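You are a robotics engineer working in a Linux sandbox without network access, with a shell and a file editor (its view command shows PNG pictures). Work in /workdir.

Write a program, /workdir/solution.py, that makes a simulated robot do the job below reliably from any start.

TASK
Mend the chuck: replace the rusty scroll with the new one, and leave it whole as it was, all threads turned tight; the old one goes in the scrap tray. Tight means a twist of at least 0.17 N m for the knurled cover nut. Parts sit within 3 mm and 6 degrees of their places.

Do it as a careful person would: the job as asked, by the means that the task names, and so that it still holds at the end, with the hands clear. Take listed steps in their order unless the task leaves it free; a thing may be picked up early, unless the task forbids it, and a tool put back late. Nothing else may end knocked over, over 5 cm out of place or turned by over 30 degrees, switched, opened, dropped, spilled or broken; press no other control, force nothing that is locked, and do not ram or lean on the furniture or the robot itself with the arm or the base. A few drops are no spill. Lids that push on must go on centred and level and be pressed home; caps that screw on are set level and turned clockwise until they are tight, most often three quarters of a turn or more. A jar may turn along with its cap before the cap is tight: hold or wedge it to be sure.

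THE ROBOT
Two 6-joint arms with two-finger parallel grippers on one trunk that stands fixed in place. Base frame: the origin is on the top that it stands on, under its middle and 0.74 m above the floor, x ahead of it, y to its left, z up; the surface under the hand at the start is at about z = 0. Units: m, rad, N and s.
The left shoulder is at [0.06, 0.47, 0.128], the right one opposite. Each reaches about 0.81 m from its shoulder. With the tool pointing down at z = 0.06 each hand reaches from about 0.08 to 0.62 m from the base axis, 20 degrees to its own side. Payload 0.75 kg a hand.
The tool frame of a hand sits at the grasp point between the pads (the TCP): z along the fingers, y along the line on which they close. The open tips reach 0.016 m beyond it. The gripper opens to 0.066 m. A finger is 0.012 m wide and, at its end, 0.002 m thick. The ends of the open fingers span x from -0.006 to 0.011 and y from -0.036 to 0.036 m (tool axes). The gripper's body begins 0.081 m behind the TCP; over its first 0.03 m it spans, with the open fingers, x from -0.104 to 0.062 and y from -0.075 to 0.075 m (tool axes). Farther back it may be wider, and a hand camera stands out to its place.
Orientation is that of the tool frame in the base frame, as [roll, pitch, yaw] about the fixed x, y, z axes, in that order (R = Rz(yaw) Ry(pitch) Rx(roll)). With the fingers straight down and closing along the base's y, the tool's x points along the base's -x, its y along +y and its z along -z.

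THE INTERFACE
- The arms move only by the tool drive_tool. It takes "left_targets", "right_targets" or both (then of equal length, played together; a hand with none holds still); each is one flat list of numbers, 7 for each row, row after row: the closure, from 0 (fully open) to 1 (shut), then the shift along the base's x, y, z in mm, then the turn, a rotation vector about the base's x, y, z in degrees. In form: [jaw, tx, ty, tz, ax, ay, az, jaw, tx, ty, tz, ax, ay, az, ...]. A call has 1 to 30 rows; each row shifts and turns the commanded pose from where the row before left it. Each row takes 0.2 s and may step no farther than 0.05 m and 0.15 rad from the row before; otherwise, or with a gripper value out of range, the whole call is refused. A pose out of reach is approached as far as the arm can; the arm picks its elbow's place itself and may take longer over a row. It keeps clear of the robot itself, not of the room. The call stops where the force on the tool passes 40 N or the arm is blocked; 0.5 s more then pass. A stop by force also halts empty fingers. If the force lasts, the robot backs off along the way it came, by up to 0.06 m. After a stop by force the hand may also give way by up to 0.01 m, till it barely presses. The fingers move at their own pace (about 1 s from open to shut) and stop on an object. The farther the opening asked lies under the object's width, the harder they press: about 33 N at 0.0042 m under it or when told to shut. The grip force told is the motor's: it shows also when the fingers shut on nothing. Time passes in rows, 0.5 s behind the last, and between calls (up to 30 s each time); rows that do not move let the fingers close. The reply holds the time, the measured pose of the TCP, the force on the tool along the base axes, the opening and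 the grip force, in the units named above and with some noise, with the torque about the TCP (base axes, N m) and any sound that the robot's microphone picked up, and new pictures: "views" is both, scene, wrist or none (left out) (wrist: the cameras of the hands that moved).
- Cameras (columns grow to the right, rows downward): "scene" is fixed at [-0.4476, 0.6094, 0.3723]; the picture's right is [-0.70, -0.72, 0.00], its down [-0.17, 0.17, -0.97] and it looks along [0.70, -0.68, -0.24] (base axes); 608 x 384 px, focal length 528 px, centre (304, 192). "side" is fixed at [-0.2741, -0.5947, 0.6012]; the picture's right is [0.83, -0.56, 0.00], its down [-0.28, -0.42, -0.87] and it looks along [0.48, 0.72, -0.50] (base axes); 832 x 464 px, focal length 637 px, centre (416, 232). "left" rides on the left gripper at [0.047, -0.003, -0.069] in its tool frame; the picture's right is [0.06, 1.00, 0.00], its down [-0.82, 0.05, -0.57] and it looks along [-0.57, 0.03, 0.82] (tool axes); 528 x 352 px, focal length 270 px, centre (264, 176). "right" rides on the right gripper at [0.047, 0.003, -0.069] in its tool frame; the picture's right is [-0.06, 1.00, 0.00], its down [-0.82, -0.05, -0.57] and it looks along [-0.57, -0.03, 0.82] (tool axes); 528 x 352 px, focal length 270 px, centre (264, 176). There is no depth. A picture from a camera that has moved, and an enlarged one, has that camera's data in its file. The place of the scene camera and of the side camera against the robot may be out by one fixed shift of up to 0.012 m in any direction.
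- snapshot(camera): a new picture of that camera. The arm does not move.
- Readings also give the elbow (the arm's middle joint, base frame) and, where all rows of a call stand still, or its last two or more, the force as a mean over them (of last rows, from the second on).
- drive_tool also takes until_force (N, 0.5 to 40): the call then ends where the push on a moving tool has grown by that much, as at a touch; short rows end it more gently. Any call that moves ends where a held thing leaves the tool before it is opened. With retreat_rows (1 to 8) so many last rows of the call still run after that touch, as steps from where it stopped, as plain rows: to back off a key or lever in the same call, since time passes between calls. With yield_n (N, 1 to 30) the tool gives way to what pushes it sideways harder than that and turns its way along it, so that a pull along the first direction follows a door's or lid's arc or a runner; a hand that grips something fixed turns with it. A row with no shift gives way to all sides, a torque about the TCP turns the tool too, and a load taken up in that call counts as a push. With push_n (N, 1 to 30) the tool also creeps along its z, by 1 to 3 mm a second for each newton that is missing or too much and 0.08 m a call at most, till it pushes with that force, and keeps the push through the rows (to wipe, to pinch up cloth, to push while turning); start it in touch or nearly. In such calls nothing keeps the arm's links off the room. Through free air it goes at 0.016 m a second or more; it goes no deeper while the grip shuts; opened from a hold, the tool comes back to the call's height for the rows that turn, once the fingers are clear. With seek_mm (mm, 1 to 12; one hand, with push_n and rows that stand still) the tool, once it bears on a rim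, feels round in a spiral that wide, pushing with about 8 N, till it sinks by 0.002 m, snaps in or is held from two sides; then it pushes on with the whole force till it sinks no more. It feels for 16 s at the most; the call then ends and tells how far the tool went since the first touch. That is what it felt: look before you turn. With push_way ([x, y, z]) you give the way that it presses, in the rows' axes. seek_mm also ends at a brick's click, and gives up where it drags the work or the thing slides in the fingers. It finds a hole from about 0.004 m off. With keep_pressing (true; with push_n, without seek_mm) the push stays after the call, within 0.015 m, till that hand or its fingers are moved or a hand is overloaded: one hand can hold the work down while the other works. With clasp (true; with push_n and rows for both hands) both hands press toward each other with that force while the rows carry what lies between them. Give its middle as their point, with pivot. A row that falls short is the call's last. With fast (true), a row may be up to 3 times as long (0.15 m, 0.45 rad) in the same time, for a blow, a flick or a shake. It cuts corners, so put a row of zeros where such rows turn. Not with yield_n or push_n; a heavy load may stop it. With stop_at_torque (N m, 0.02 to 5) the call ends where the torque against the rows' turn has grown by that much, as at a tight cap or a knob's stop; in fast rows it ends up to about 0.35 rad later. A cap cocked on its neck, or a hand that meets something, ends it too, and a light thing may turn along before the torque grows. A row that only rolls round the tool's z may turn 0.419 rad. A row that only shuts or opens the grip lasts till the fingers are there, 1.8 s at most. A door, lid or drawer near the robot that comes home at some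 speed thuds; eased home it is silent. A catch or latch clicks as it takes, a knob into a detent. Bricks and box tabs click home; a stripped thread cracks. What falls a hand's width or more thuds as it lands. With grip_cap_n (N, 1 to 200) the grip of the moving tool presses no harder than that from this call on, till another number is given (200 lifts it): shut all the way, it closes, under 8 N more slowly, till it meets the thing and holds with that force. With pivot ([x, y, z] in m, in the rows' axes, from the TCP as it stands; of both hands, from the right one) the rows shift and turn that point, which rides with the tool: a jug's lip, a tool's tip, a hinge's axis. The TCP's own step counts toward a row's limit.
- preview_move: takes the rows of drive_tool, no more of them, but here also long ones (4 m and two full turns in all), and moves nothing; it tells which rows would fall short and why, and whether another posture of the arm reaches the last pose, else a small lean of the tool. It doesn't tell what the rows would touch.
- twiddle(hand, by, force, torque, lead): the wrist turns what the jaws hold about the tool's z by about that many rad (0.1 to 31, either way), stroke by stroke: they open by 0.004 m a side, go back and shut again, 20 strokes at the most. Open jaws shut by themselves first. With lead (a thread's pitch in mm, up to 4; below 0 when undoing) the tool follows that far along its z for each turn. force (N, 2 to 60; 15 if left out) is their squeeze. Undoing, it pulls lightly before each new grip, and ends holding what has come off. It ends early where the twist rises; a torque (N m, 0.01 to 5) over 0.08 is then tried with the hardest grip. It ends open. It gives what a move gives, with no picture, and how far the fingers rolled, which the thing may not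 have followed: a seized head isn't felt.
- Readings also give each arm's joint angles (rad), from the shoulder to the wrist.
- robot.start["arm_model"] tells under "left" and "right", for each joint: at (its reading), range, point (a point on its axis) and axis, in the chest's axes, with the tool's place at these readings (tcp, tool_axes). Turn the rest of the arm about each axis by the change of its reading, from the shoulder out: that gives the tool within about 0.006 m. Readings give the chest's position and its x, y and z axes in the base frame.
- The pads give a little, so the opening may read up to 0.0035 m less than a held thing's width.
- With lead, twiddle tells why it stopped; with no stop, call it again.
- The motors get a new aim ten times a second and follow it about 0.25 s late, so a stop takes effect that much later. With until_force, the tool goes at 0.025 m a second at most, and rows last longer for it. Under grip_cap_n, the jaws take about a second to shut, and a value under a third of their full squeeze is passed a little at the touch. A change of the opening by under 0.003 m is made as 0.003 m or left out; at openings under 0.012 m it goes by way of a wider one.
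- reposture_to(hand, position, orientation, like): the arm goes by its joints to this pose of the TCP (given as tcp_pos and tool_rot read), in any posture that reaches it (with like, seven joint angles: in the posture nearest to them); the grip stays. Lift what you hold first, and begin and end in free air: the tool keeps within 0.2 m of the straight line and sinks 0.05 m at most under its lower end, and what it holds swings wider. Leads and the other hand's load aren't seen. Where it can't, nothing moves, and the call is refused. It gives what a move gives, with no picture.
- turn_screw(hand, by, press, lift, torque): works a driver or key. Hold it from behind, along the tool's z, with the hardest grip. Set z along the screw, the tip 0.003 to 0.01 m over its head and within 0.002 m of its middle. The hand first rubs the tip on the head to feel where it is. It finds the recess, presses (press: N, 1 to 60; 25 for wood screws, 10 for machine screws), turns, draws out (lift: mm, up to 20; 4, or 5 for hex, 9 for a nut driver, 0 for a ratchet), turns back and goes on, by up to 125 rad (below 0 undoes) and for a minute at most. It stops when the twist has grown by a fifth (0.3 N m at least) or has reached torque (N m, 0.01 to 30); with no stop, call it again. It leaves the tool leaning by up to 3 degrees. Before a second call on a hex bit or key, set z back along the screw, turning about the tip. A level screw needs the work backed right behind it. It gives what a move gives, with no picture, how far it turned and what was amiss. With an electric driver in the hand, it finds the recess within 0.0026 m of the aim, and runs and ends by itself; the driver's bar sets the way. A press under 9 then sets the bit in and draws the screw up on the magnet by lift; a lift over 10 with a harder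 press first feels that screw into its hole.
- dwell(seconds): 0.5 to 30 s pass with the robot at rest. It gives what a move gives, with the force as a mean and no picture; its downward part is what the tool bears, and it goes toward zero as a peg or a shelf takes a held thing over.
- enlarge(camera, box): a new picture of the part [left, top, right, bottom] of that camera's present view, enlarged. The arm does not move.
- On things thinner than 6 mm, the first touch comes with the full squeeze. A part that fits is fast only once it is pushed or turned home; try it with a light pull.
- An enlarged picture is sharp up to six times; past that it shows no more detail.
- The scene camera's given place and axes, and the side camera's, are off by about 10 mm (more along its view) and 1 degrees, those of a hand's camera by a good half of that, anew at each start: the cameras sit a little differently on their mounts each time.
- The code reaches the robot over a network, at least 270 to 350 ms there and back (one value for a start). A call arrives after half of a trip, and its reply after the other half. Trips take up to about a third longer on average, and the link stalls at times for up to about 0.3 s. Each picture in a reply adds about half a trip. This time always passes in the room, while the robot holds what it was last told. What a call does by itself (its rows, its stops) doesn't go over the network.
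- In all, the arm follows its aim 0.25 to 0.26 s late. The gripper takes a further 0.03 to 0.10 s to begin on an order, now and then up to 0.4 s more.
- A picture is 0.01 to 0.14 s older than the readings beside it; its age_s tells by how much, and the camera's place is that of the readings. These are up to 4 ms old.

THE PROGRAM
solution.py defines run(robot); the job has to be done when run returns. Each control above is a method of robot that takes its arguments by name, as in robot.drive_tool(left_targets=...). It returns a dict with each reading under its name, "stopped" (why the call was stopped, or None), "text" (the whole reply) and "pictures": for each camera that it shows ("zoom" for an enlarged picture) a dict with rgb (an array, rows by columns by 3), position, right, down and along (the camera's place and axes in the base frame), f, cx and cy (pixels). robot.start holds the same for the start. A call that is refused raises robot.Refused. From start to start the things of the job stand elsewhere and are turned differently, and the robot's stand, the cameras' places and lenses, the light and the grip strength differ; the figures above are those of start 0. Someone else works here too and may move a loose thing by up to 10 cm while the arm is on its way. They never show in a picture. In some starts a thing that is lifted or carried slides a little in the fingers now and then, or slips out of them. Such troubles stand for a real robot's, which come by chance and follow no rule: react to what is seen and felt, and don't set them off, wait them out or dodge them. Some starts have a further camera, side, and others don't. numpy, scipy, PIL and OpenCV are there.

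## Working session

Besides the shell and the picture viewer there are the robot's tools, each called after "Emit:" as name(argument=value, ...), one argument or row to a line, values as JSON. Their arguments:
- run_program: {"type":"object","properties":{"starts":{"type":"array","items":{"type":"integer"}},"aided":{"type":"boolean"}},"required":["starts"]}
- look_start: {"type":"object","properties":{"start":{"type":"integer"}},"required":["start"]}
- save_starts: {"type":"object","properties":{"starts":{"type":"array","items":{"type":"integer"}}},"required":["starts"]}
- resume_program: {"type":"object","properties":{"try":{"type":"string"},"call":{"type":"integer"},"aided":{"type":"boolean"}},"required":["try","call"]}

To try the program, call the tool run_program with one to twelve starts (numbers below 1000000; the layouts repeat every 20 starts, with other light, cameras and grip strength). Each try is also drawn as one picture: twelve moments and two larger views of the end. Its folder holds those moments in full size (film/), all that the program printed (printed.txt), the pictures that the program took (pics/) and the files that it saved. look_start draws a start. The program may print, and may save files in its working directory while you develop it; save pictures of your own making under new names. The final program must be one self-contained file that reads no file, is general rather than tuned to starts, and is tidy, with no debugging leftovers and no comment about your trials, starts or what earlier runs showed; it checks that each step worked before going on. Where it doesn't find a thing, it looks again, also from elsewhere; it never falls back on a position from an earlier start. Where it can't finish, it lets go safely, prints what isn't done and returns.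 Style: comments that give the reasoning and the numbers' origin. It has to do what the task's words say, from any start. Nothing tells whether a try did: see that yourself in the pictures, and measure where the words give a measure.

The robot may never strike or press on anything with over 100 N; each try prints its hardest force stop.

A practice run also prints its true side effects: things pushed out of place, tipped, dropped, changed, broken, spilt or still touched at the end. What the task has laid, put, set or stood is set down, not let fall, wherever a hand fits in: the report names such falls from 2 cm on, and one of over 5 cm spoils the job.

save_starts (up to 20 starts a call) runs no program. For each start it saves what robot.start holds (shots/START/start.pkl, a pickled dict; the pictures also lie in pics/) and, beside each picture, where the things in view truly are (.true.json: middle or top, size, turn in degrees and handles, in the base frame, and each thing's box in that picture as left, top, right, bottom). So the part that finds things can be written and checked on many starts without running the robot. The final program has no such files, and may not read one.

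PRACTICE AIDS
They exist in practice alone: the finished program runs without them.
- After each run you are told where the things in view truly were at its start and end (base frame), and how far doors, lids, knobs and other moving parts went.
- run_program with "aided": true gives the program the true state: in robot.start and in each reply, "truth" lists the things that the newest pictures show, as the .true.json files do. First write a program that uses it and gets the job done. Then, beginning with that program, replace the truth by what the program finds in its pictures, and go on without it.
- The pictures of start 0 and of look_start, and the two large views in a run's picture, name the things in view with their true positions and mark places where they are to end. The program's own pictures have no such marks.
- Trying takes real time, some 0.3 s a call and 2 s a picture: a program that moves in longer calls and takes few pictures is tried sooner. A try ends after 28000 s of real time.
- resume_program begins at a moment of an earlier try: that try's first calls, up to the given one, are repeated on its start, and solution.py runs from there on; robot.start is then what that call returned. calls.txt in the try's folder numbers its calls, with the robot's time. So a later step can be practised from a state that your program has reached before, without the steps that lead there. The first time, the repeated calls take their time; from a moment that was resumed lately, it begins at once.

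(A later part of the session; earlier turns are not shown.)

```bash
cd /workdir && wc -l src/*.py && cat src/a_geom.py src/b_vision.py
```

```text
  104 src/a_geom.py
  216 src/b_vision.py
  212 src/c_shapes.py
  348 src/d_arm.py
  125 src/dbg.py
   62 src/e_table.py
  814 src/f_job.py
 1881 total
"""Mend the chuck: replace its rusty scroll by the new one.

The chuck lies on its face. Three knurled nuts hold the back cover, the cover holds three pinions in their slots,
and the pinions lie over the scroll. The right hand takes these off in that order and parks them on bare table,
the left hand sets the rusty scroll in the scrap tray, and the right hand builds the chuck up round the new scroll.

The fits have about a millimetre of play, while the fingertips lie millimetres and degrees from where they are
read. So each arm is first calibrated by its own camera against the chuck, and each part is measured before it is
gripped, again in the fingers, and once more in its seat. All places come from the pictures of the hand cameras.

Units are m, rad, N and N m. A pose is a 4 x 4 matrix, in the base frame unless it says otherwise.
"""
import contextlib
import dataclasses
import functools
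import itertools
import math

import cv2
import numpy as np
from scipy import ndimage
from scipy.optimize import least_squares
from scipy.spatial.transform import Rotation


class Slipped(Exception):
    """The part is no longer in the fingers."""


class GiveUp(Exception):
    """The job cannot go on."""


# ------------------------------------------------------------------------------------------------------- Geometry

inv = np.linalg.inv
norm = np.linalg.norm
UP = np.array([0.0, 0.0, 1.0])
STILL = np.zeros(6)


def turn(vector):
    return Rotation.from_rotvec(vector).as_matrix()


def rigid(R, p):
    T = np.eye(4)
    T[:3, :3], T[:3, 3] = R, p
    return T


def apply(T, points):
    return np.asarray(points) @ T[:3, :3].T + T[:3, 3]


def shifted(T, by):
    return rigid(T[:3, :3], T[:3, 3] + by)


def gap(A, B):
    """The shift and the turn (a rotation vector) that take pose A to pose B."""
    return np.r_[B[:3, 3] - A[:3, 3], Rotation.from_matrix(B[:3, :3] @ A[:3, :3].T).as_rotvec()]


def nudged(T, by):
    """Pose T moved by a gap."""
    return rigid(turn(by[3:]) @ T[:3, :3], T[:3, 3] + by[:3])


def level(angle):
    """The horizontal unit vector at this angle."""
    return np.array([math.cos(angle), math.sin(angle), 0.0])


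def upright(p, yaw=0.0):
    return rigid(turn(UP * yaw), p)


def spun(T, angle):
    """Pose T turned about its own z."""
    return T @ upright([0, 0, 0], angle)


def downward(p, yaw, lean=0.0):
    """A tool pose with the fingers down and the camera looking toward yaw; lean tips the fingers that way."""
    return rigid(turn(UP * yaw) @ turn([0, -lean, 0]) @ np.diag([-1.0, 1.0, -1.0]), p)


def heading(T):
    return math.atan2(T[1, 0], T[0, 0])


def tilt(T):
    return math.acos(np.clip(T[2, 2], -1, 1))


def twist(A, B):
    """How far pose B is turned from pose A about their z."""
    M = A[:3, :3].T @ B[:3, :3]
    return math.atan2(M[1, 0] - M[0, 1], M[0, 0] + M[1, 1])


def wrap(angle):
    return (angle + np.pi) % (2 * np.pi) - np.pi


# --------------------------------------------------------------------------------------------- Measuring by edges
# There is no depth, but the parts' sizes are known. A shape is a function that gives, for an eye in the shape's
# own frame, its visible outline as rows of (point, tangent, cue); its pose is found by laying that on the edges.

# The cue says which colour lies inside an outline. That tells its edge from those of shadows and glints.
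ANY, GREEN, BLUE, DARK = range(4)

# How far an edge is sought (pixels) in the rounds of a fit; 20 pixels are about 8 mm at a hand's working distance.
COARSE = (20, 14, 10, 7, 5, 3, 2, 2)
MEDIUM = COARSE[2:]


class Shot:
    """A picture together with the pose T of its camera."""

    def __init__(self, picture, T):
        self.rgb = np.ascontiguousarray(picture['rgb'])
        self.img = cv2.GaussianBlur(self.rgb.astype(np.float32), (0, 0), 0.7)
        self.f = picture['f']
        self.centre = np.array([picture['cx'], picture['cy']]) - 0.5       # OpenCV counts from a pixel's middle
        self.T = T
        self.h, self.w = self.rgb.shape[:2]
        self.hidden = np.zeros((self.h, self.w), np.uint8)
        # Differences of logarithms do not change with the brightness; the 10 damps the grain in dark places.
        # Each cue is clipped to the span between the material and its usual background and scaled to about 80.
        logs = np.log(self.img + 10)
        r, g, b = logs[..., 0], logs[..., 1], logs[..., 2]
        green = np.clip(np.minimum(g - r, g - b + 0.12), -0.03, 0.18) * 400
        blue = np.clip(b - np.maximum(r, g), -0.05, 0.2) * 300
        dark = -np.clip(logs.mean(2), 3.6, 4.7) * 80 - np.maximum(blue, 20)
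        self.cues = np.dstack([green, blue, dark]).astype(np.float32)

    def colours(self):
        """Masks of the materials. Colour is taken against the table's wood, which cancels the camera's cast;
        the bounds lie between the materials' log ratios of red to green and of green to blue."""
        logs = np.log(cv2.GaussianBlur(self.img, (0, 0), 0.8) + 10)
        red, yellow, light = logs[..., 0] - logs[..., 1], logs[..., 1] - logs[..., 2], logs.mean(2)
        table = (abs(red - 0.19) < 0.13) & (abs(yellow - 0.36) < 0.17) & (light > 4.3)
        wood = [np.median(c[table]) for c in (red, yellow, light)] if table.mean() > 0.03 else (0.19, 0.34, 4.9)
        red, yellow, light = red - wood[0], yellow - wood[1], light - wood[2]
        return {'wood': (abs(red) < 0.085) & (abs(yellow) < 0.14) & (light > -0.85),
                'steel': (yellow < -0.13) & (red > -0.3) & (red < 0.02) & (light > -0.65),
                'grey': (yellow < -0.11) & (red > -0.3) & (red < 0.03),
                'rust': (red > 0.09) & (red < 0.55) & (yellow < 0.1),
                'red': ndimage.binary_fill_holes(red > 0.55),       # the tray, with whatever lies in it
                'green': (red < -0.33) & (yellow > -0.4),
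                'black': (light < -0.85) & (red < 0.05) & (red > -0.33) & (yellow < -0.14)}

    @property
    def eye(self):
        return self.T[:3, 3]

    def project(self, points):
        X = (np.asarray(points) - self.eye) @ self.T[:3, :3]
        return self.f * X[..., :2] / np.maximum(X[..., 2:], 1e-4) + self.centre

    @staticmethod
    def sample(image, uv):
        return cv2.remap(image, uv[..., 0].astype(np.float32), uv[..., 1].astype(np.float32),
                         cv2.INTER_LINEAR, borderMode=cv2.BORDER_REPLICATE)

    def hide(self, points):
        """Mask out what the hull of these points covers."""
        uv = np.clip(self.project(points), -5000, 5000).astype(np.int32)
        cv2.fillConvexPoly(self.hidden, cv2.convexHull(uv), 1)

    def contrast(self, colour, points):
        """By how much more of this colour there is within the hull of the points than in a ring around it."""
        uv = np.clip(self.project(points), -5000, 5000)
        hulls = (cv2.convexHull((uv.mean(0) + (uv - uv.mean(0)) * k).astype(np.int32)) for k in (0.9, 1.2, 1.8))
        inside, border, outside = (cv2.fillConvexPoly(np.zeros_like(self.hidden), h, 1) > self.hidden for h in hulls)
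        shares = [self.colours[colour][region].sum() / max(region.sum(), 1) for region in (inside, outside & ~border)]
        return shares[0] - shares[1]

    def sees(self, uv):
        i = np.clip(uv.round(), 0, [self.w - 1, self.h - 1]).astype(int)
        inside = (uv[..., 0] > 2) & (uv[..., 0] < self.w - 3) & (uv[..., 1] > 2) & (uv[..., 1] < self.h - 3)
        return inside & (self.hidden[i[..., 1], i[..., 0]] == 0)

    def edges(self, uv, normal, cue, reach):
        """The offsets along the outward normals of the best edges within reach, and which of them exist."""
        rows = np.arange(len(uv))
        along = np.c_[-normal[:, 1], normal[:, 0]][:, None]
        steps = np.arange(-reach - 1, reach + 1.01, 0.5)
        grid = uv[:, None] + steps[None, :, None] * normal[:, None]
        colour = sum(self.sample(self.img, grid + a * along) for a in (-1, 0, 1)) / 3
        change = norm(colour[:, 2:] - colour[:, :-2], axis=2)
        weight = np.sqrt(change)
        if cue.any():
            like = sum(self.sample(self.cues, grid + a * along) for a in (-1, 1))[rows, :, np.maximum(cue - 1, 0)] / 2
            fall = cv2.dilate(np.maximum(like[:, :-2] - like[:, 2:], 0), np.ones((1, 3)))
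            weight = np.where(cue[:, None] > 0, np.sqrt(weight * fall) * (fall > 2), weight)
        # An edge is a peak of the change that stands out of the grain (3 levels); the nearer ones count more.
        steps, middle = steps[1:-1], change[:, 1:-1]
        peak = (middle >= change[:, 2:]) & (middle > change[:, :-2]) & (middle > 3)
        score = weight[:, 1:-1] * peak * np.exp(-0.5 * (steps[1:-1] / (0.8 * reach)) ** 2)
        i = score.argmax(1) + 1
        a, b, c = change[rows, i - 1], change[rows, i], change[rows, i + 1]
        return steps[i] + 0.25 * (a - c) / np.minimum(a - 2 * b + c, -1e-6), score.max(1) > 0     # parabola's top


def measure(shot, shape, T, reach):
    """The shape's visible points at pose T, their normals in the picture, and the edges found there."""
    outline = shape(apply(inv(T), shot.eye))
    P = apply(T, outline[:, :3])
    uv = shot.project(P)
    keep = shot.sees(uv) & ((P - shot.eye) @ shot.T[:3, 2] > 0.01)
    P, uv, outline = P[keep], uv[keep], outline[keep]
    if len(P) == 0:
        return P, np.zeros((0, 2)), np.zeros(0), np.zeros(0, bool)
    t = shot.project(P + 1e-4 * outline[:, 3:6] @ T[:3, :3].T) - uv
    normal = np.c_[-t[:, 1], t[:, 0]] / (norm(t, axis=1, keepdims=True) + 1e-12)
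    return (P, normal, *shot.edges(uv, normal, outline[:, 6].astype(int), reach))


class Fit:
    """The pose T at which a shape's outline lies on the edges of a shot.

    prior is the expected pose and spread its standard deviations (shift, then turn). info is the inverse
    covariance that the edges give. Of so many visible points, the share score has an edge within 0.8 pixels:
    0.6 to 0.95 for a true fit and mostly under 0.55 for a false one. rough_score allows half a millimetre more.
    """

    def __init__(self, shot, shape, prior, spread, reaches, start=None):
        T = prior if start is None else start
        pull = np.diag(1 / np.array(spread, float) ** 2)
        self.info = np.zeros((6, 6))
        for reach in reaches:
            J, off = self.linearise(shot, shape, T, reach)
            if len(off) < 6:
                break
            x, x0 = np.zeros(6), gap(prior, T)
            for scale in np.geomspace(reach * 0.7, max(0.35, reach / 8), 6):      # stray edges fade out by steps
                w = 1 / (1 + ((off - J @ x) / scale) ** 2) ** 2 / max(0.7, reach / 3) ** 2
                self.info = J.T @ (J * w[:, None])
                x = np.linalg.solve(self.info + pull, J.T @ (w * off) - pull @ x0)
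            T = nudged(T, x)
        zoom = max(1, round(shot.f / 270))          # the hand cameras' focal length is about 270 pixels
        P, _, off, found = measure(shot, shape, T, 2.5 * zoom)
        miss = (abs(off) - 0.8 * zoom)[found] * norm(P[found] - shot.eye, axis=1) / shot.f
        self.T, self.points, self.hits = T, len(off), int((miss < 0).sum())
        self.score, self.rough_score = np.array([self.hits, (miss < 0.0005).sum()]) / max(self.points, 1)

    @staticmethod
    def linearise(shot, shape, T, reach):
        """The offsets of the edges, and how the outline moves toward them as the pose is nudged."""
        P, normal, off, found = measure(shot, shape, T, reach)
        P, normal, R = P[found], normal[found], shot.T[:3, :3]
        X = (P - shot.eye) @ R
        g = (shot.f / X[:, 2:] * np.c_[normal, -(normal * X[:, :2]).sum(1) / X[:, 2]]) @ R.T
        return np.c_[g, np.cross(P - T[:3, 3], g)], off[found]


def best_fit(shot, shape, prior, spread, reaches, tries=6, enough=0.9):
    """The best of several fits that begin at scattered poses."""
    scatter = np.random.default_rng(0)
    best = None
    for i in range(tries):
        fit = Fit(shot, shape, prior, spread, reaches, nudged(prior, scatter.normal(0, 0.4, 6) * spread * (i > 0)))
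        if best is None or fit.score * math.sqrt(fit.points) > best.score * math.sqrt(best.points):
            best = fit
        if best.score > enough:
            break
    return best


def pack(points, tangents, cue):
    return np.c_[points, tangents, np.full(len(points), cue)]


def ring(centre, radius, n, cue=ANY, eye=None, low=None, hole=False):
    """A level circle; with low, the outline of a cylinder that reaches down to that height."""
    a = (np.arange(n) + 0.5) * 2 * np.pi / n
    out = np.c_[np.cos(a), np.sin(a), 0 * a]
    points = np.array(centre) + radius * out
    if low is not None:
        points[((eye - points) * out).sum(1) > 0, 2] = low
    return pack(points, np.cross(UP, out) * (-1 if hole else 1), cue)


def line(a, b, n, cue=ANY):
    return pack(a + (b - a) * (np.arange(n) + 0.5)[:, None] / n, np.tile((b - a) / norm(b - a), (n, 1)), cue)


def frustum(eye, z0, r0, z1, r1, cap, n):
    """The silhouette of a dark cone stump round z: its two flanks and its upper (cap 1) or lower (-1) end."""
    slope = (r0 - r1) / (z1 - z0)
    end = ring(UP * z1, r1, 28) if cap > 0 else ring(UP * z0, r0, 28)
    out = np.cross(end[:, 3:6], UP) + UP * slope
    edge = (((eye - end[:, :3]) * out).sum(1) > 0) != ((eye - end[:, :3])[:, 2] * cap > 0)
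    parts, outward = [end[edge]], [out[edge] + UP * cap]
    half = math.acos(np.clip((r0 - slope * (eye[2] - z0)) / max(norm(eye[:2]), 1e-6), -1, 1))
    for side in (1, -1):
        w = level(math.atan2(eye[1], eye[0]) + side * half)
        parts.append(line(r0 * w + UP * z0, r1 * w + UP * z1, n))
        outward.append(np.tile(w + UP * slope, (n, 1)))
    P, T = np.vstack(parts)[:, :3], np.vstack(parts)[:, 3:6]
    return pack(P, T * np.sign((np.cross(P - eye, T) * np.vstack(outward)).sum(1))[:, None], DARK)


def unhidden(parts, eye, cylinders):
    """The outlines' points that no upright cylinder (x, y, radius, bottom, top) hides from the eye."""
    outline = np.vstack(parts)
    P = outline[:, :3]
    d = eye - P
    rise = np.where(abs(d[:, 2]) < 1e-6, 1e-6, d[:, 2])
    hidden = np.zeros(len(P), bool)
    for x, y, radius, z0, z1 in cylinders:
        t0, t1 = np.sort(np.clip((np.array([z0, z1]) - P[:, 2:]) / rise[:, None], 0, 1), 1).T
        w = np.array([x, y]) - P[:, :2]
        t = np.clip((w * d[:, :2]).sum(1) / ((d[:, :2] ** 2).sum(1) + 1e-12), t0, t1)
        hidden |= (t1 > t0 + 1e-6) & (norm(w - t[:, None] * d[:, :2], axis=1) < radius)
    return outline[~hidden]
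```

```bash
cd /workdir && cat src/c_shapes.py src/d_arm.py
```

```text
# ----------------------------------------------------------------------------------------- The chuck and its parts
# All sizes are measured on the parts themselves, from close pictures, at the edges as a camera sees them.
# The chuck's frame lies on the table under its axis, with x through a pinion's slot.

SLOT_ANGLES = np.radians([0, 120, 240])
STUD_ANGLES = np.radians([60, 180, 300])
STUDS = [0.0555 * level(a) for a in STUD_ANGLES]
RIM, LID, STUD_TOP = 0.0878, 0.092, 0.1015      # heights of the body's rim, the cover's top and the studs' ends
PLATE = (0.0752, 0.0853)                        # half the sides of the blue plate under the chuck
THREAD = 0.006                                  # a nut takes the thread this far over its seat
PITCH = 0.001 / (2 * np.pi)                     # 1 mm a turn, in m a rad
DISC = UP * 0.011                               # the middle of a nut's knurled disc
TIGHT = 0.17                                    # the twist that the task asks for


def plate_outline(eye):
    """The plate's near sides show their lower edge, its far ones the upper."""
    corners = [np.r_[np.multiply(PLATE, signs), 0] for signs in ((1, 1), (-1, 1), (-1, -1), (1, -1))]
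    sides = []
    for a, b in zip(corners, corners[1:] + corners[:1]):
        z = UP * (0.0017 if (eye - a) @ (a + b) > 0 else 0.0071)
        sides.append(line(a + z, b + z, 24, BLUE))
    return unhidden(sides, eye, [(0, 0, 0.064, 0.02, 0.087)])


def closed_chuck(eye):
    """The cover's edge and hub, the plate, and the nuts' bores."""
    parts = [ring(UP * LID, 0.06235, 110, GREEN, eye, 0.0891), ring(UP * 0.1118, 0.02083, 30),
             ring(UP * 0.1118, 0.0149, 40), plate_outline(eye)]
    parts += [ring(s + UP * 0.1079, 0.00325, 14, DARK) for s in STUDS]
    nuts = [(*s[:2], 0.013, LID, 0.1075) for s in STUDS]
    return unhidden(parts, eye, nuts + [(0, 0, 0.0205, LID, 0.1115), (0, 0, 0.0615, 0.087, 0.0915)])


def open_chuck(eye):
    """The hub, the plate, the rim with its slots, and the studs' ends."""
    rim = np.vstack([ring(UP * RIM, 0.06245, 90), ring(UP * RIM, 0.048, 72, hole=True)])
    parts = [ring(UP * 0.0872, 0.0149, 30, DARK), ring(UP * 0.0872, 0.0191, 30), plate_outline(eye)]
    for a in SLOT_ANGLES:
        along, across = level(a), level(a + np.pi / 2)
        rim = rim[(abs(rim[:, :3] @ across) > 0.011) | (rim[:, :3] @ along < 0)]
        parts += [line(*[r * along + s * across + UP * RIM for r in (0.05, 0.06)], 8) for s in (0.0084, -0.0084)]
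    parts += [ring(s + UP * STUD_TOP, 0.0019, 8) for s in STUDS]
    return unhidden(parts + [rim], eye, [(*s[:2], 0.003, RIM, 0.098) for s in STUDS])


def scroll_outline(eye):
    """The toothed disc and the two edges of its hub."""
    hub = [ring(UP * 0.03046, 0.02485, 48), ring(UP * 0.03014, 0.01968, 48, hole=True)]
    return unhidden([ring(UP * 0.009, 0.04736, 90), *hub], eye, [(0, 0, 0.0245, 0.01, 0.03)])


def toppled_scroll_outline(eye):
    """The edge and the bore of the spiral face."""
    return np.vstack([ring(UP * 0, 0.04736, 90), ring(UP * 0, 0.01968, 48, hole=True)])


def cover_outline(eye):
    """The plate, the two edges of its hub, and the holes for the studs."""
    rings = [ring(UP * 0.004, 0.06235, 110, GREEN, eye, 0.0011), ring(UP * 0.0238, 0.02083, 30),
             ring(UP * 0.0238, 0.0149, 40)] + [ring(s + UP * 0.004, 0.00368, 14, hole=True) for s in STUDS]
    return unhidden(rings, eye, [(0, 0, 0.0205, 0.004, 0.0235)])


def nut_outline(eye):
    """The top of an upright nut, which looks alike from all sides."""
    return np.vstack([ring(UP * 0.01576, 0.01205, 72), ring(UP * 0.0157, 0.00334, 32, DARK)])


def toppled_nut_outline(eye):
    """All edges of a nut: a knurled disc of 24 x 10 mm on a collar of 16 x 6 mm."""
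    parts = [ring(UP * 0.0157, 0.00334, 24, DARK), ring(UP * 0, 0.00334, 24, DARK, hole=True),
             ring(UP * 0, 0.008, 40), ring(UP * 0.006, 0.012, 56), ring(UP * 0.016, 0.012, 56)]
    for radius, z0, z1, n in ((0.012, 0.006, 0.016, 10), (0.008, 0, 0.006, 4)):
        half = math.acos(min(1, radius / norm(eye[:2])))
        flanks = [radius * level(math.atan2(eye[1], eye[0]) + a) for a in (half, -half)]
        parts += [line(w + UP * z0, w + UP * z1, n) for w in flanks]
    return unhidden(parts, eye, [(0, 0, 0.0118, 0.0061, 0.0156), (0, 0, 0.0078, 0.0001, 0.0061)])


def pinion_outline(eye):
    """The shaft and the toothed head. The pinion's x runs toward the head, so the axes are cycled."""
    eye = eye[[1, 2, 0]]
    shaft = unhidden([frustum(eye, -0.026, 0.0078, 0.01, 0.0078, -1, 22)], eye, [(0, 0, 0.0092, 0.0105, 0.018)])
    return np.vstack([shaft, frustum(eye, 0.01, 0.0099, 0.026, 0.00717, 1, 10)])[:, [2, 0, 1, 5, 3, 4, 6]]


@dataclasses.dataclass(eq=False)
class Kind:
    """What the parts of one kind have in common."""
    outline: object
    profile: tuple          # (place along the axis, radius) of the rings that bound it
    radius: float           # of its footprint
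    grip: tuple             # the TCP's place in its frame: the tips, 16 mm further, stay off what it rests on
    pad: float              # how far along the tool's x that place lies from the TCP, toward the pads' middle
    widths: tuple           # the openings that are read while it is held, the proper one first
    opening: float          # of the fingers on their way to it
    clear: float            # how far over its landing it comes free of the chuck
    blob: tuple             # radii of a disc that it fills and of one that holds it
    axis: int = 2           # of its frame, round which it is turned
    pitch: float = 0.0      # about its y, when it lies on the table
    landing: float = 0.0    # how far over its seat it stays when it is only put on

    def hull(self):
        points = np.vstack([ring(UP * z, radius, 16)[:, :3] for z, radius in self.profile])
        return np.roll(points, self.axis + 1, axis=1)


# Scroll and cover are taken by their hubs, a nut by its disc, a pinion by the tail that stands out of the chuck.
SCROLL = Kind(scroll_outline, ((0, 0.024), (0, 0.048), (0.009, 0.048), (0.031, 0.025)), radius=0.048,
              grip=(0, 0, 0.031), pad=0.003, widths=(0.0495, 0.028), opening=0.063, clear=0.0323, blob=(0.042, 0.054))
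COVER = Kind(cover_outline, ((0, 0.03), (0, 0.063), (0.004, 0.063), (0.024, 0.021)), radius=0.063,
             grip=(0, 0, 0.023), pad=0.003, widths=(0.041,), opening=0.06, clear=0.0135, blob=(0.056, 0.07))
NUT = Kind(nut_outline, ((0, 0.008), (0.006, 0.012), (0.016, 0.012)), radius=0.013,
           grip=(0, 0, 0.02), pad=0, widths=(0.0228,), opening=0.042, clear=0.0035, blob=(0.009, 0.018),
           landing=THREAD)
PINION = Kind(pinion_outline, ((-0.026, 0.0078), (-0.014, 0.0078), (-0.002, 0.0078), (0.01, 0.0099), (0.026, 0.0072)),
              radius=0.028, grip=(-0.02, 0, 0.0113), pad=0.003, widths=(0.0146, 0.051), opening=0.036, clear=0.021,
              blob=(0.007, 0.032), axis=0, pitch=-0.052)


class Part:
    """A part, its seat in the chuck, and the pose at which it is believed to be (None if unknown)."""

    def __init__(self, name, kind, colour, seat, pose=None):
        self.name, self.kind, self.colour, self.seat, self.pose = name, kind, colour, seat, pose
        self.has_fallen = False

    @property
    def built_in(self):
        """Whether it is known to sit in its seat, and not just thought to be near it."""
        return self.pose is self.seat

    @property
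    def over_seat(self):
        return norm(self.pose[:2, 3] - self.seat[:2, 3]) < 0.006

    @property
    def at_seat(self):
        return self.over_seat and abs(self.pose[2, 3] - self.seat[2, 3]) < 0.015

    def nearest_seat(self, T):
        """The seat, for the cover turned to the one of its three ways that is nearest to T."""
        ways = SLOT_ANGLES if self.kind is COVER else [0]
        return min((spun(self.seat, a) for a in ways), key=lambda S: abs(twist(S, T)))

    def toppled(self, T):
        return tilt(T) > {NUT: 0.5, SCROLL: np.pi / 2}.get(self.kind, np.inf)

    def outline(self, T):
        if self.toppled(T):
            return toppled_nut_outline if self.kind is NUT else toppled_scroll_outline
        return self.kind.outline

    def likeness(self, shot, fit):
        """A fit's score, or 0 if it rests on so few points that it may be chance. A nut has teeth and chamfers, so
        its rough score counts. Wood grain may pass that too, but a nut's colour stands out by about 0.8 as well.
        A scroll's spiral face has only two edges, which fit more easily than the three of its hub's side."""
        if fit.points < 45:
            return 0
        if self.kind is NUT:
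            return fit.rough_score + (shot.contrast(self.colour, apply(fit.T, NUT.hull)) - 0.8) / 2
        return fit.score - 0.12 * self.toppled(fit.T)

    def likeliest(self, shot, poses, spread, reaches):
        """The best of the fits that begin at these poses."""
        fits = (Fit(shot, self.outline(T), T, spread, reaches) for T in poses)
        return max(fits, key=lambda fit: self.likeness(shot, fit))

    def foot(self, T, height):
        """The point at this height under its middle, when it has the pose T."""
        return np.r_[apply(T, DISC * (self.kind is NUT))[:2], height]

    def standing(self, p, R):
        """The pose with the axes R whose middle is over p and whose lowest point is as high as p."""
        return rigid(R, p - self.foot(rigid(R, [0, 0, 0]), (self.kind.hull @ R[2]).min()))

    def lying(self, p, yaw, tip=0.0):
        return self.standing(p, turn(UP * yaw) @ turn([0, self.kind.pitch + tip, 0]))

    def ways_to_lie(self, p):
        """The poses in which it may rest at p. A nut may be upside down, on both its rims (56 degrees) or on edge."""
        around = np.radians(range(0, 360, 20))
        if self.kind is NUT:
            toppled = [self.lying(p, yaw, tip) for yaw in around for tip in (0.98, np.pi / 2)]
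            return [self.lying(p, 0), self.lying(p, 0, np.pi), *toppled]
        if self.colour == 'rust':       # it will do for scrap either way up
            return [self.lying(p, 0), self.lying(p, 0, np.pi)]
        if self.kind is COVER:
            return [self.lying(p, heading(self.pose) + a) for a in np.radians(range(-50, 51, 10))]
        return [self.lying(p, yaw) for yaw in (around if self.kind is PINION else [0])]

    def discs(self):
        """The part as discs (middle, radius, top) for the height map."""
        axis = self.pose[:3, self.kind.axis]
        middles = [(self.pose[:3, 3] + along * axis, radius) for along, radius in self.kind.profile]
        return [(p, radius, p[2] + radius * norm(axis[:2])) for p, radius in middles]

    def grasp(self, yaw, lean=0.0):
        """The tool's pose in the part's frame, leant about the pads (10 mm past the TCP).
        A pinion is taken by its tail or, with the hand a quarter turn off, by its two ends."""
        T = downward(np.multiply(self.kind.grip, [math.cos(yaw) ** 2, 1, 1]) - UP * 0.01, yaw, lean)
        return shifted(T, -self.kind.pad * T[:3, 0] - 0.01 * T[:3, 2])

    def opening(self, T):
        """How far the fingers open to take it with the tool at T."""
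        if self.kind is PINION and abs(T[:3, 1] @ self.pose[:3, 0]) > 0.7:
            return OPEN
        return 0.046 if self.kind is SCROLL and self.toppled(self.pose) else self.kind.opening


# -------------------------------------------------------------------------------------------------------- The arms

OPEN = 0.066                        # the gripper's widest opening
MIDDLE = [132, 88, 396, 264]        # the middle half of a hand camera's picture, which holds the fingertips

# The joints' friction shows in the upward force on a free tool: up to 4 N going down and -10 N going up.
# So a light touch and a pull are told from it at these values, and an obstacle at a good deal more.
TOUCH, PULL, BLOCKED, STUCK = 9, -11, 16, -26

# Corners along the silhouette of the finger on the tool's +y side, and the hull of all of it, with the jaws shut.
# The tips' place is the given one (16 mm past the TCP); the rest is measured in the hand's own pictures.
FINGER = np.array([[-0.01217, 0.00292, -0.014], [-0.00127, -0.00012, 0.016], [0.00856, -0.00012, 0.016],
                   [0.00856, 0.00197, 0.016], [0.01453, 0.01515, -0.014]])
FINGER_HULL = np.array([[-0.003, -0.001, 0.017], [0.010, -0.001, 0.017], [0.010, 0.004, 0.017], [0.016, 0.017, -0.014],
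                        [0.024, 0.036, -0.045], [-0.014, 0.002, -0.014], [-0.026, 0.004, -0.05], [0.022, 0.004, -0.05]])


def on_both_fingers(points, width):
    return [(np.asarray(points) + [0, width / 2, 0]) * [1, side, 1] for side in (1, -1)]


def finger_outline(width):
    parts = []
    for side, corners in zip((1, -1), on_both_fingers(FINGER, width)):
        for i, n in ((0, 30), (1, 14), (3, 30)):
            a, b = corners[i], corners[i + 1]
            a, b = a + (b - a) * 0.05, b + (a - b) * 0.05           # the corners are blurred
            parts.append(line(a, b, n, DARK) if side < 0 else line(b, a, n, DARK))
    outline = np.vstack(parts)
    return lambda eye: outline


def hand_points(width):
    """Points on the underside of the fingers, the camera and the gripper's body (as given), in the tool frame."""
    finger = [(0.004, 0.002, 0.016), (-0.006, 0.004, 0.002), (0.011, 0.008, 0.002), (-0.012, 0.008, -0.014),
              (0.015, 0.015, -0.014), (-0.025, 0.02, -0.045), (0.025, 0.036, -0.045)]
    camera = [(x, y, -0.055) for x in (0.04, 0.07) for y in (-0.02, 0, 0.02)]
    body = [(x, y, -0.081) for x in np.linspace(-0.104, 0.062, 8) for y in np.linspace(-0.075, 0.075, 7)]
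    return np.vstack([*on_both_fingers(finger, width), camera, body])


class Chain:
    """The kinematics of one arm, from the robot's arm_model."""

    JOINTS = [0, 1, 3, 4, 5, 6]     # of the seven angles that are read, the third never moves

    def __init__(self, start, side):
        model = start['arm_model'][side]
        chest = UP * round(start['chest position'][2], 3)
        axes = np.array(model['axis'])[self.JOINTS]
        self.axes = axes / norm(axes, axis=1)[:, None]
        self.points = np.array(model['point'])[self.JOINTS] + chest
        self.q0 = np.array(model['at'])[self.JOINTS]
        self.limits = np.array(model['range'])[self.JOINTS]
        self.T0 = rigid(Rotation.from_matrix(np.array(model['tool_axes']).T).as_matrix(), model['tcp'] + chest)

    def forward(self, q):
        """The tool's pose and the Jacobian."""
        R, t, axes, points = np.eye(3), np.zeros(3), [], []
        for axis, point, Q in zip(self.axes, self.points, turn(self.axes * (q - self.q0)[:, None])):
            axes.append(R @ axis)
            points.append(R @ point + t)
            t = t + R @ (point - Q @ point)
            R = R @ Q
        T = rigid(R, t) @ self.T0
        return T, np.vstack([np.cross(axes, T[:3, 3] - np.array(points)).T, np.array(axes).T])

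    def inverse(self, T, q):
        """The joint angles for T, by Newton's method from q."""
        q = np.array(q, float)
        for _ in range(40):
            now, J = self.forward(q)
            step = np.linalg.solve(J.T @ J + 1e-6 * np.eye(6), J.T @ gap(now, T))
            size = abs(step).max()
            q += step * min(1.0, 0.4 / max(size, 1e-9))
            if size < 1e-6:
                break
        return q


class Hand:
    """One arm with its gripper and camera. Its poses are calibrated ones, not readings."""

    # The errors are the joints' offsets, the camera's shift and turn on its mount, and the shift of the arm's foot.
    # Their likely sizes follow from the given 2 to 6 degrees at the tool and 6 mm and 0.6 degrees at the camera.
    SPREAD = np.r_[[0.05] * 6, [0.006] * 3, [0.01] * 3, 0.03, 0.03, 0.012]

    # From command against reading, joint by joint: at rest the command leads by SAG, give or take PLAY (friction).
    SAG = np.array([0, -12, -12, 0, 2, 0]) * 1e-3
    PLAY = np.array([4, 12, 10, 3.5, 3.5, 4]) * 1e-3

    ROLL = np.eye(6)[5]             # the last joint alone

    def __init__(self, robot, side):
        self.robot, self.side = robot, side
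        self.chain = Chain(robot.start, side)
        self.shoulder = self.chain.points[0] * [1, 1, 0]
        self.errors = np.zeros(15)
        self.sightings, self.finger_sightings = [], []
        self.closure = 0.0
        self.slack = np.zeros(6)                # where the commands stand within the joints' play
        self.strain = np.zeros(6)               # how far they have gone past it since the hand was last free
        self.load, self.held = None, None       # the part in the fingers and its pose in the tool frame
        self.take(robot.start)
        picture = robot.start['pictures'][side]
        axes = Rotation.from_matrix(np.array([picture['right'], picture['down'], picture['along']]).T).as_matrix()
        self.nominal_mount = inv(self.chain.forward(self.q)[0]) @ rigid(axes, picture['position'])

    def take(self, reply):
        """Keep a reply's readings. Joint angles and pose are rounded apart, so fusing them gains a digit."""
        def get(name):
            return reply[f'{self.side}_{name}']
        q = np.array(get('joint angles'))[Chain.JOINTS]
        T, J = self.chain.forward(q)
        told = rigid(Rotation.from_euler('xyz', get('tool_rot')).as_matrix(), get('tcp_pos'))
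        w = np.array([6, 6, 6, 1, 1, 1.0])          # places are told to 0.1 mm, angles to 1 mrad
        self.q = q + np.linalg.lstsq(np.vstack([J * w[:, None], np.eye(6)]),
                                     np.r_[gap(T, told) * w, np.zeros(6)], rcond=None)[0]
        self.width, self.grip = get('gripper_width'), get('gripper_force')
        self.force = np.array(reply.get(f'{self.side}_mean force', get('ft_force')))
        self.torque = np.array(get('torque'))

    # Calibration: the fingers in the picture tie the camera to the tool, and the chuck ties it to the table.

    def tool_at(self, q, errors=None):
        errors = self.errors if errors is None else errors
        return shifted(self.chain.forward(q + errors[:6])[0], errors[12:])

    def mount_at(self, errors):
        return nudged(self.nominal_mount, errors[6:12])

    @property
    def tool(self):
        return self.tool_at(self.q)

    @property
    def mount(self):
        return self.mount_at(self.errors)

    def calibrate(self):
        """Find the errors that explain all sightings best."""
        def misfit(x):
            errors = x * self.SPREAD
            mount = self.mount_at(errors)
            chuck = [w @ gap(self.tool_at(q, errors) @ mount @ seen, truly) for q, seen, truly, w in self.sightings]
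            fingers = [w @ gap(mount @ seen, np.eye(4)) for seen, w in self.finger_sightings]
            return np.concatenate([x, *chuck, *fingers])
        self.errors = least_squares(misfit, self.errors / self.SPREAD, method='lm').x * self.SPREAD

    @staticmethod
    def weight(fit, floor):
        """A fit's weight, from its own covariance (doubled, as neighbouring edges err alike) and a floor."""
        covariance = 2 * inv(fit.info + np.diag([1e2] * 3 + [1.0] * 3)) + floor
        return np.linalg.cholesky(inv(covariance)).T

    def add_sighting(self, shot, fit, truly):
        """Calibrate by a fit of something that truly has this pose. Each joint may be 0.6 mrad off its reading."""
        J = self.chain.forward(shot.q)[1]
        J[:3] += np.cross(J[3:].T, truly[:3, 3] - self.tool_at(shot.q)[:3, 3]).T
        floor = J @ J.T * 0.0006 ** 2 + np.diag([0.0001 ** 2] * 3 + [0.001 ** 2] * 3)
        self.sightings.append((shot.q, inv(shot.T) @ fit.T, truly, self.weight(fit, floor)))
        self.calibrate()
        shot.T = self.tool_at(shot.q) @ self.mount

    def sight_fingers(self, width):
        """Calibrate the camera by the fingers at this opening; the first time it may be far off."""
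        self.set_jaws(width)
        shot = Shot(self.picture(MIDDLE if width < 0.05 else None), self.mount)
        first = not self.finger_sightings
        spread = np.array([0.008 if first else 0.002] * 3 + [0.01] * 3)
        fit = best_fit(shot, finger_outline(self.width), np.eye(4), spread,
                       (40, 28) + COARSE if first else COARSE, tries=12, enough=0.8)
        if fit.score > 0.6:
            floor = np.diag([0.0001 ** 2] * 3 + [0.003 ** 2] * 3)
            self.finger_sightings.append((inv(shot.T) @ fit.T, self.weight(fit, floor)))
            self.calibrate()
        self.set_jaws(OPEN)

    def picture(self, box=None):
        if box is None:
            return self.robot.snapshot(camera=self.side)['pictures'][self.side]
        return self.robot.enlarge(camera=self.side, box=box)['pictures']['zoom']

    def look(self, box=None):
        """A shot from the hand's camera with the fingers masked out; it keeps the joint angles q."""
        shot = Shot(self.picture(box), self.tool @ self.mount)
        shot.q = self.q
        for finger in on_both_fingers(FINGER_HULL, self.width):
            shot.hide(apply(self.tool, finger))
        return shot

    # Reach

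    def joints_for(self, T, near):
        """The joint readings, near these, at which the tool stands at T."""
        return self.chain.inverse(shifted(T, -self.errors[12:]), near + self.errors[:6]) - self.errors[:6]

    def outward(self, p):
        """The direction from the shoulder to this point."""
        return math.atan2(*(p - self.shoulder)[1::-1])

    def reaches(self, T):
        """Whether the tool gets to T with the elbow up and bent, the wrist near its plane and all joints in range."""
        waist = wrap(self.outward(T[:3, 3]) - self.outward(self.tool[:3, 3]) + self.q[0])
        q = np.array([waist, 0.2, 1.3, 0, 1.5, 0])          # a posture with the tool down, at half reach
        q[5] = twist(self.tool_at(q), T)
        q = self.joints_for(T, q)
        q[5] = wrap(q[5])
        low, high = self.chain.limits.T
        return (norm(gap(self.tool_at(q), T)) < 1e-3 and q[2] > 0.4 and abs(q[3]) < 1
                and (q > low + 0.08).all() and (q < high - 0.08).all())

    def within_reach(self, T, pivot=None, most=0.6):
        """T, or T leant outward about the pivot by as little as brings it within reach; None if nothing does."""
        pivot = T[:3, 3] if pivot is None else pivot
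        across = np.cross(level(self.outward(T[:3, 3])), UP)
        turns = (turn(across * lean) for lean in np.arange(0, most + 0.01, 0.05))
        return next(filter(self.reaches, (rigid(R, pivot - R @ pivot) @ T for R in turns)), None)

    # Motion. Each of the first four tells whether the robot stopped it.

    def drive(self, steps, **options):
        """Play rows of shift and turn, 30 a call, and watch that the load is still there."""
        for i in range(0, len(steps), 30):
            rows = [float(x) for s in steps[i:i + 30] for x in (self.closure, *(s[:3] * 1000), *np.degrees(s[3:]))]
            reply = self.robot.drive_tool(**{f'{self.side}_targets': rows}, **options)
            self.take(reply)
            if reply['stopped']:        # the command is then set to the measured pose
                self.slack, self.strain = np.clip(-self.SAG, -self.PLAY, self.PLAY), np.zeros(6)
            if self.load and not self.holds(self.load):
                raise Slipped
            if reply['stopped']:
                return True
        return False

    def follow(self, path, rest=0, **options):
        """Take the joints through these readings and rest for so many rows. A joint that reverses stands still till
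        its play is taken up, so its command is sent ahead, but only 0.4 of the play past the middle, lest it overshoot.
        """
        q, slack = self.q, self.slack
        begin = aim = q + self.SAG + slack
        pose, rows = self.chain.forward(aim)[0], []
        longest = 0.42 if options.get('fast') else 0.145        # a row may turn 0.45 or 0.15 rad and shift 0.05 m
        for step in np.diff([q, *path], axis=0):
            way = np.sign(step) * (abs(step) > 0.0011)          # smaller steps are lost in the readings' rounding
            taken = np.where(way != 0, way * np.maximum(way * slack, 0.4 * self.PLAY), slack)
            aim, slack = aim + step + taken - slack, taken
            row = gap(pose, self.chain.forward(aim)[0])
            pieces = math.ceil(max(norm(row[:3]) / 0.048, norm(row[3:]) / longest, 1e-6))
            row /= pieces
            row[:3] = row[:3].round(4)
            for _ in range(pieces):
                rows.append(row)
                pose = nudged(pose, row)
        stopped = self.drive(rows + [STILL] * rest, **options)
        if not stopped:
            lead = self.slack + (aim - begin) - (self.q - q)
            self.slack = np.clip(lead, -self.PLAY, self.PLAY)
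            self.strain = self.strain + lead - self.slack
        return stopped

    def move(self, *targets, step=0.02, rest=0):
        return self.follow(self.path_to(targets, step), rest)

    def roll(self, angle, step=0.38, **options):
        """Turn the last joint alone, which keeps the fingers on their axis; above 0 is clockwise from behind."""
        n = max(1, math.ceil(abs(angle) / step))
        return self.follow([self.q + self.ROLL * angle * k / n for k in range(1, n + 1)], fast=step > 0.14, **options)

    def path_to(self, targets, step):
        """Joint readings along straight lines through the poses; the last joint goes the way that its range allows."""
        path, q, T = [], self.q, self.tool
        for target in targets:
            spin = twist(T, target)
            T, roll, q = spun(T, spin), q[5], q + self.ROLL * spin
            way = gap(T, target)
            change = np.clip(wrap(self.joints_for(target, q)[5]), *self.chain.limits[5] * 0.99) - roll
            n = max(1, math.ceil(max(norm(way[:3]) / step, norm(way[3:]) / 0.11, abs(change) / 0.13)))
            for k in range(1, n + 1):
                q = self.joints_for(nudged(T, way * k / n), q)
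                path.append(np.r_[q[:5], roll + change * k / n])
            q, T = path[-1], target
        return path

    def rise(self, by):
        self.move(shifted(self.tool, UP * by))

    def settle(self, T, sideways=0.0006, height=0.0015, tries=6):
        """Correct the pose till it is within these bounds of T, but not against something that bears."""
        for _ in range(tries):
            miss = gap(self.tool, T)
            there = norm(miss[:2]) < sideways and abs(miss[2]) < height and norm(miss[3:]) < 0.012
            if there or self.force[2] > TOUCH + 2 or self.move(T):
                return

    def descend(self, T):
        """Come down on T in ever shorter steps, each from the measured pose; False if something is in the way."""
        for above in (0.03, 0.02, 0.012, 0.006, 0.003, 0):
            if above == 0 or above < self.tool[2, 3] - T[2, 3]:
                if self.move(shifted(T, UP * above)) or self.force[2] > BLOCKED:
                    return False
        self.settle(T, 0.001, 0.002, 5)
        self.strain = np.zeros(6)
        return norm(gap(self.tool, T)[:3]) < 0.004

    def touch(self, T=None, depth=0.0):
        """Go down to T, or straight down, and on by depth, till something bears. Steps of 3 mm add 20 N at most.
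        Once a step has stalled, the next ones go straight down, so as not to strain the hand sideways."""
        T, stalls = shifted(self.tool if T is None else T, -UP * depth), 0
        while stalls < 3 and self.force[2] < TOUCH and (high := self.tool[2, 3] - T[2, 3]) > 0.001:
            self.move(shifted(self.tool, -UP * 0.003) if stalls else shifted(T, UP * max(0, high - 0.003)))
            stalls = stalls + 1 if self.tool[2, 3] - T[2, 3] > high - 0.0008 else 0

    def relax(self):
        """Take back what the commands have gained on the blocked joints, or the hand springs aside as it opens."""
        aim = self.q + self.SAG + self.slack
        row = gap(self.chain.forward(aim + self.strain)[0], self.chain.forward(aim - self.slack / 2)[0])
        self.slack, self.strain = self.slack / 2, np.zeros(6)
        self.drive([row / 2] * 2)

    # Grip

    def set_jaws(self, width):
        if width > 0:
            self.load = None
        self.closure = float(np.clip(1 - width / OPEN, 0, 1))
        self.drive([STILL] * 2)

    def holds(self, part):
        """The grip force also shows on nothing, so the opening must be the part's, within the pads' give."""
        return self.grip > 10 and any(abs(self.width - width) < 0.004 for width in part.kind.widths)

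    @property
    def skew(self):
        """By how much the load's z is tipped from the tool's, about the tool's y; a scroll may be either way up."""
        x, _, z = self.held[:3, 2]
        return math.atan(x / -z) if self.load.kind is SCROLL else math.atan2(x, -z)

    @property
    def awkward(self):
        """Whether the load is held too far from the proper way to be put in. With a pinion held 4 mm too near its
        head, the fingers would come down on the chuck's rim."""
        k = self.load.kind
        if k is PINION:
            return self.held[0, 0] > -0.93 or self.held[0, 3] > k.grip[0] + k.pad + 0.004
        return abs(self.skew) > (0.12 if k is NUT else 0.3)
```

```bash
cd /workdir && cat src/e_table.py
```

```text
# ------------------------------------------------------------------------------------------------------- The table

class Table:
    """A map of the table, as far as the arms reach: where bare wood was seen, and how high the rest may stand."""

    CELL = 0.004
    CORNER = np.array([-0.16, -0.88])

    def __init__(self):
        x, y = np.mgrid[:220, :380] * self.CELL
        self.cells = np.dstack([x + self.CORNER[0], y + self.CORNER[1], 0 * x])
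        self.bare = np.zeros(x.shape, bool)

    def disc(self, centre, radius):
        return (self.cells[..., 0] - centre[0]) ** 2 + (self.cells[..., 1] - centre[1]) ** 2 < radius ** 2

    def index(self, points):
        i = ((points[..., :2] - self.CORNER) / self.CELL).round().astype(int)
        i = np.clip(i, 0, np.array(self.bare.shape) - 1)
        return i[..., 0], i[..., 1]

    def flatten(self, shot, colour, height):
        """A colour's mask as it would lie on a level plane at this height, and the cells that the shot shows.
        Rays flatter than 32 degrees are left out, as a small tilt of the camera moves them far."""
        uv = shot.project(self.cells + UP * height)
        seen = shot.sees(uv) & self.disc(shot.eye, 1.6 * (shot.eye[2] - height))
        return (shot.sample(shot.colours[colour].astype(np.float32), uv) > 0.5) & seen, seen

    def note(self, shot):
        self.bare |= self.flatten(shot, 'wood', 0)[0]

    def blobs(self, shot, colour, height, inner, outer):
        """Places where the colour, at this height, fills the inner radius and ends within the outer; best first."""
        mask, seen = (m.astype(np.float32) for m in self.flatten(shot, colour, height))
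        n = int(outer / self.CELL) + 4
        r = np.hypot(*np.mgrid[-n:n + 1, -n:n + 1]) * self.CELL

        def share(region):
            kernel = region.astype(np.float32) / region.sum()
            return cv2.filter2D(mask, -1, kernel) / np.maximum(cv2.filter2D(seen, -1, kernel), 0.6)
        score = cv2.GaussianBlur(share(r <= inner) - share((r > outer) & (r <= outer + 0.012)), (0, 0), 1.2)
        peaks = (score == ndimage.maximum_filter(score, n)) & (score > 0.4)
        return list(self.cells[peaks][np.argsort(-score[peaks])])

    def heights(self, things):
        """The height of each cell, given the known things as (centre, radius, top). Whatever else covers the wood
        is taken to rise from its front edge like the leaflet, the tallest thing here: by 61 degrees to 0.27 m."""
        known = np.zeros(self.bare.shape)
        for centre, radius, top in things:
            known = np.maximum(known, self.disc(centre, radius) * top)
        unknown = ndimage.binary_opening(~self.bare & (known == 0) & (self.cells[..., 0] > 0), iterations=2)
        rows = np.arange(len(unknown))[:, None]
        depth = (rows - np.maximum.accumulate(rows * ~unknown, axis=0)) * self.CELL
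        guessed = ndimage.maximum_filter1d(np.minimum(1.8 * depth, 0.27), 15, axis=1)
        return np.maximum(known, guessed)

    def intrusion(self, heights, T, points):
        """How far each of these points of the tool lies under the heights when the tool is at T."""
        points = apply(T, points)
        return heights[self.index(points)] - points[:, 2]
```

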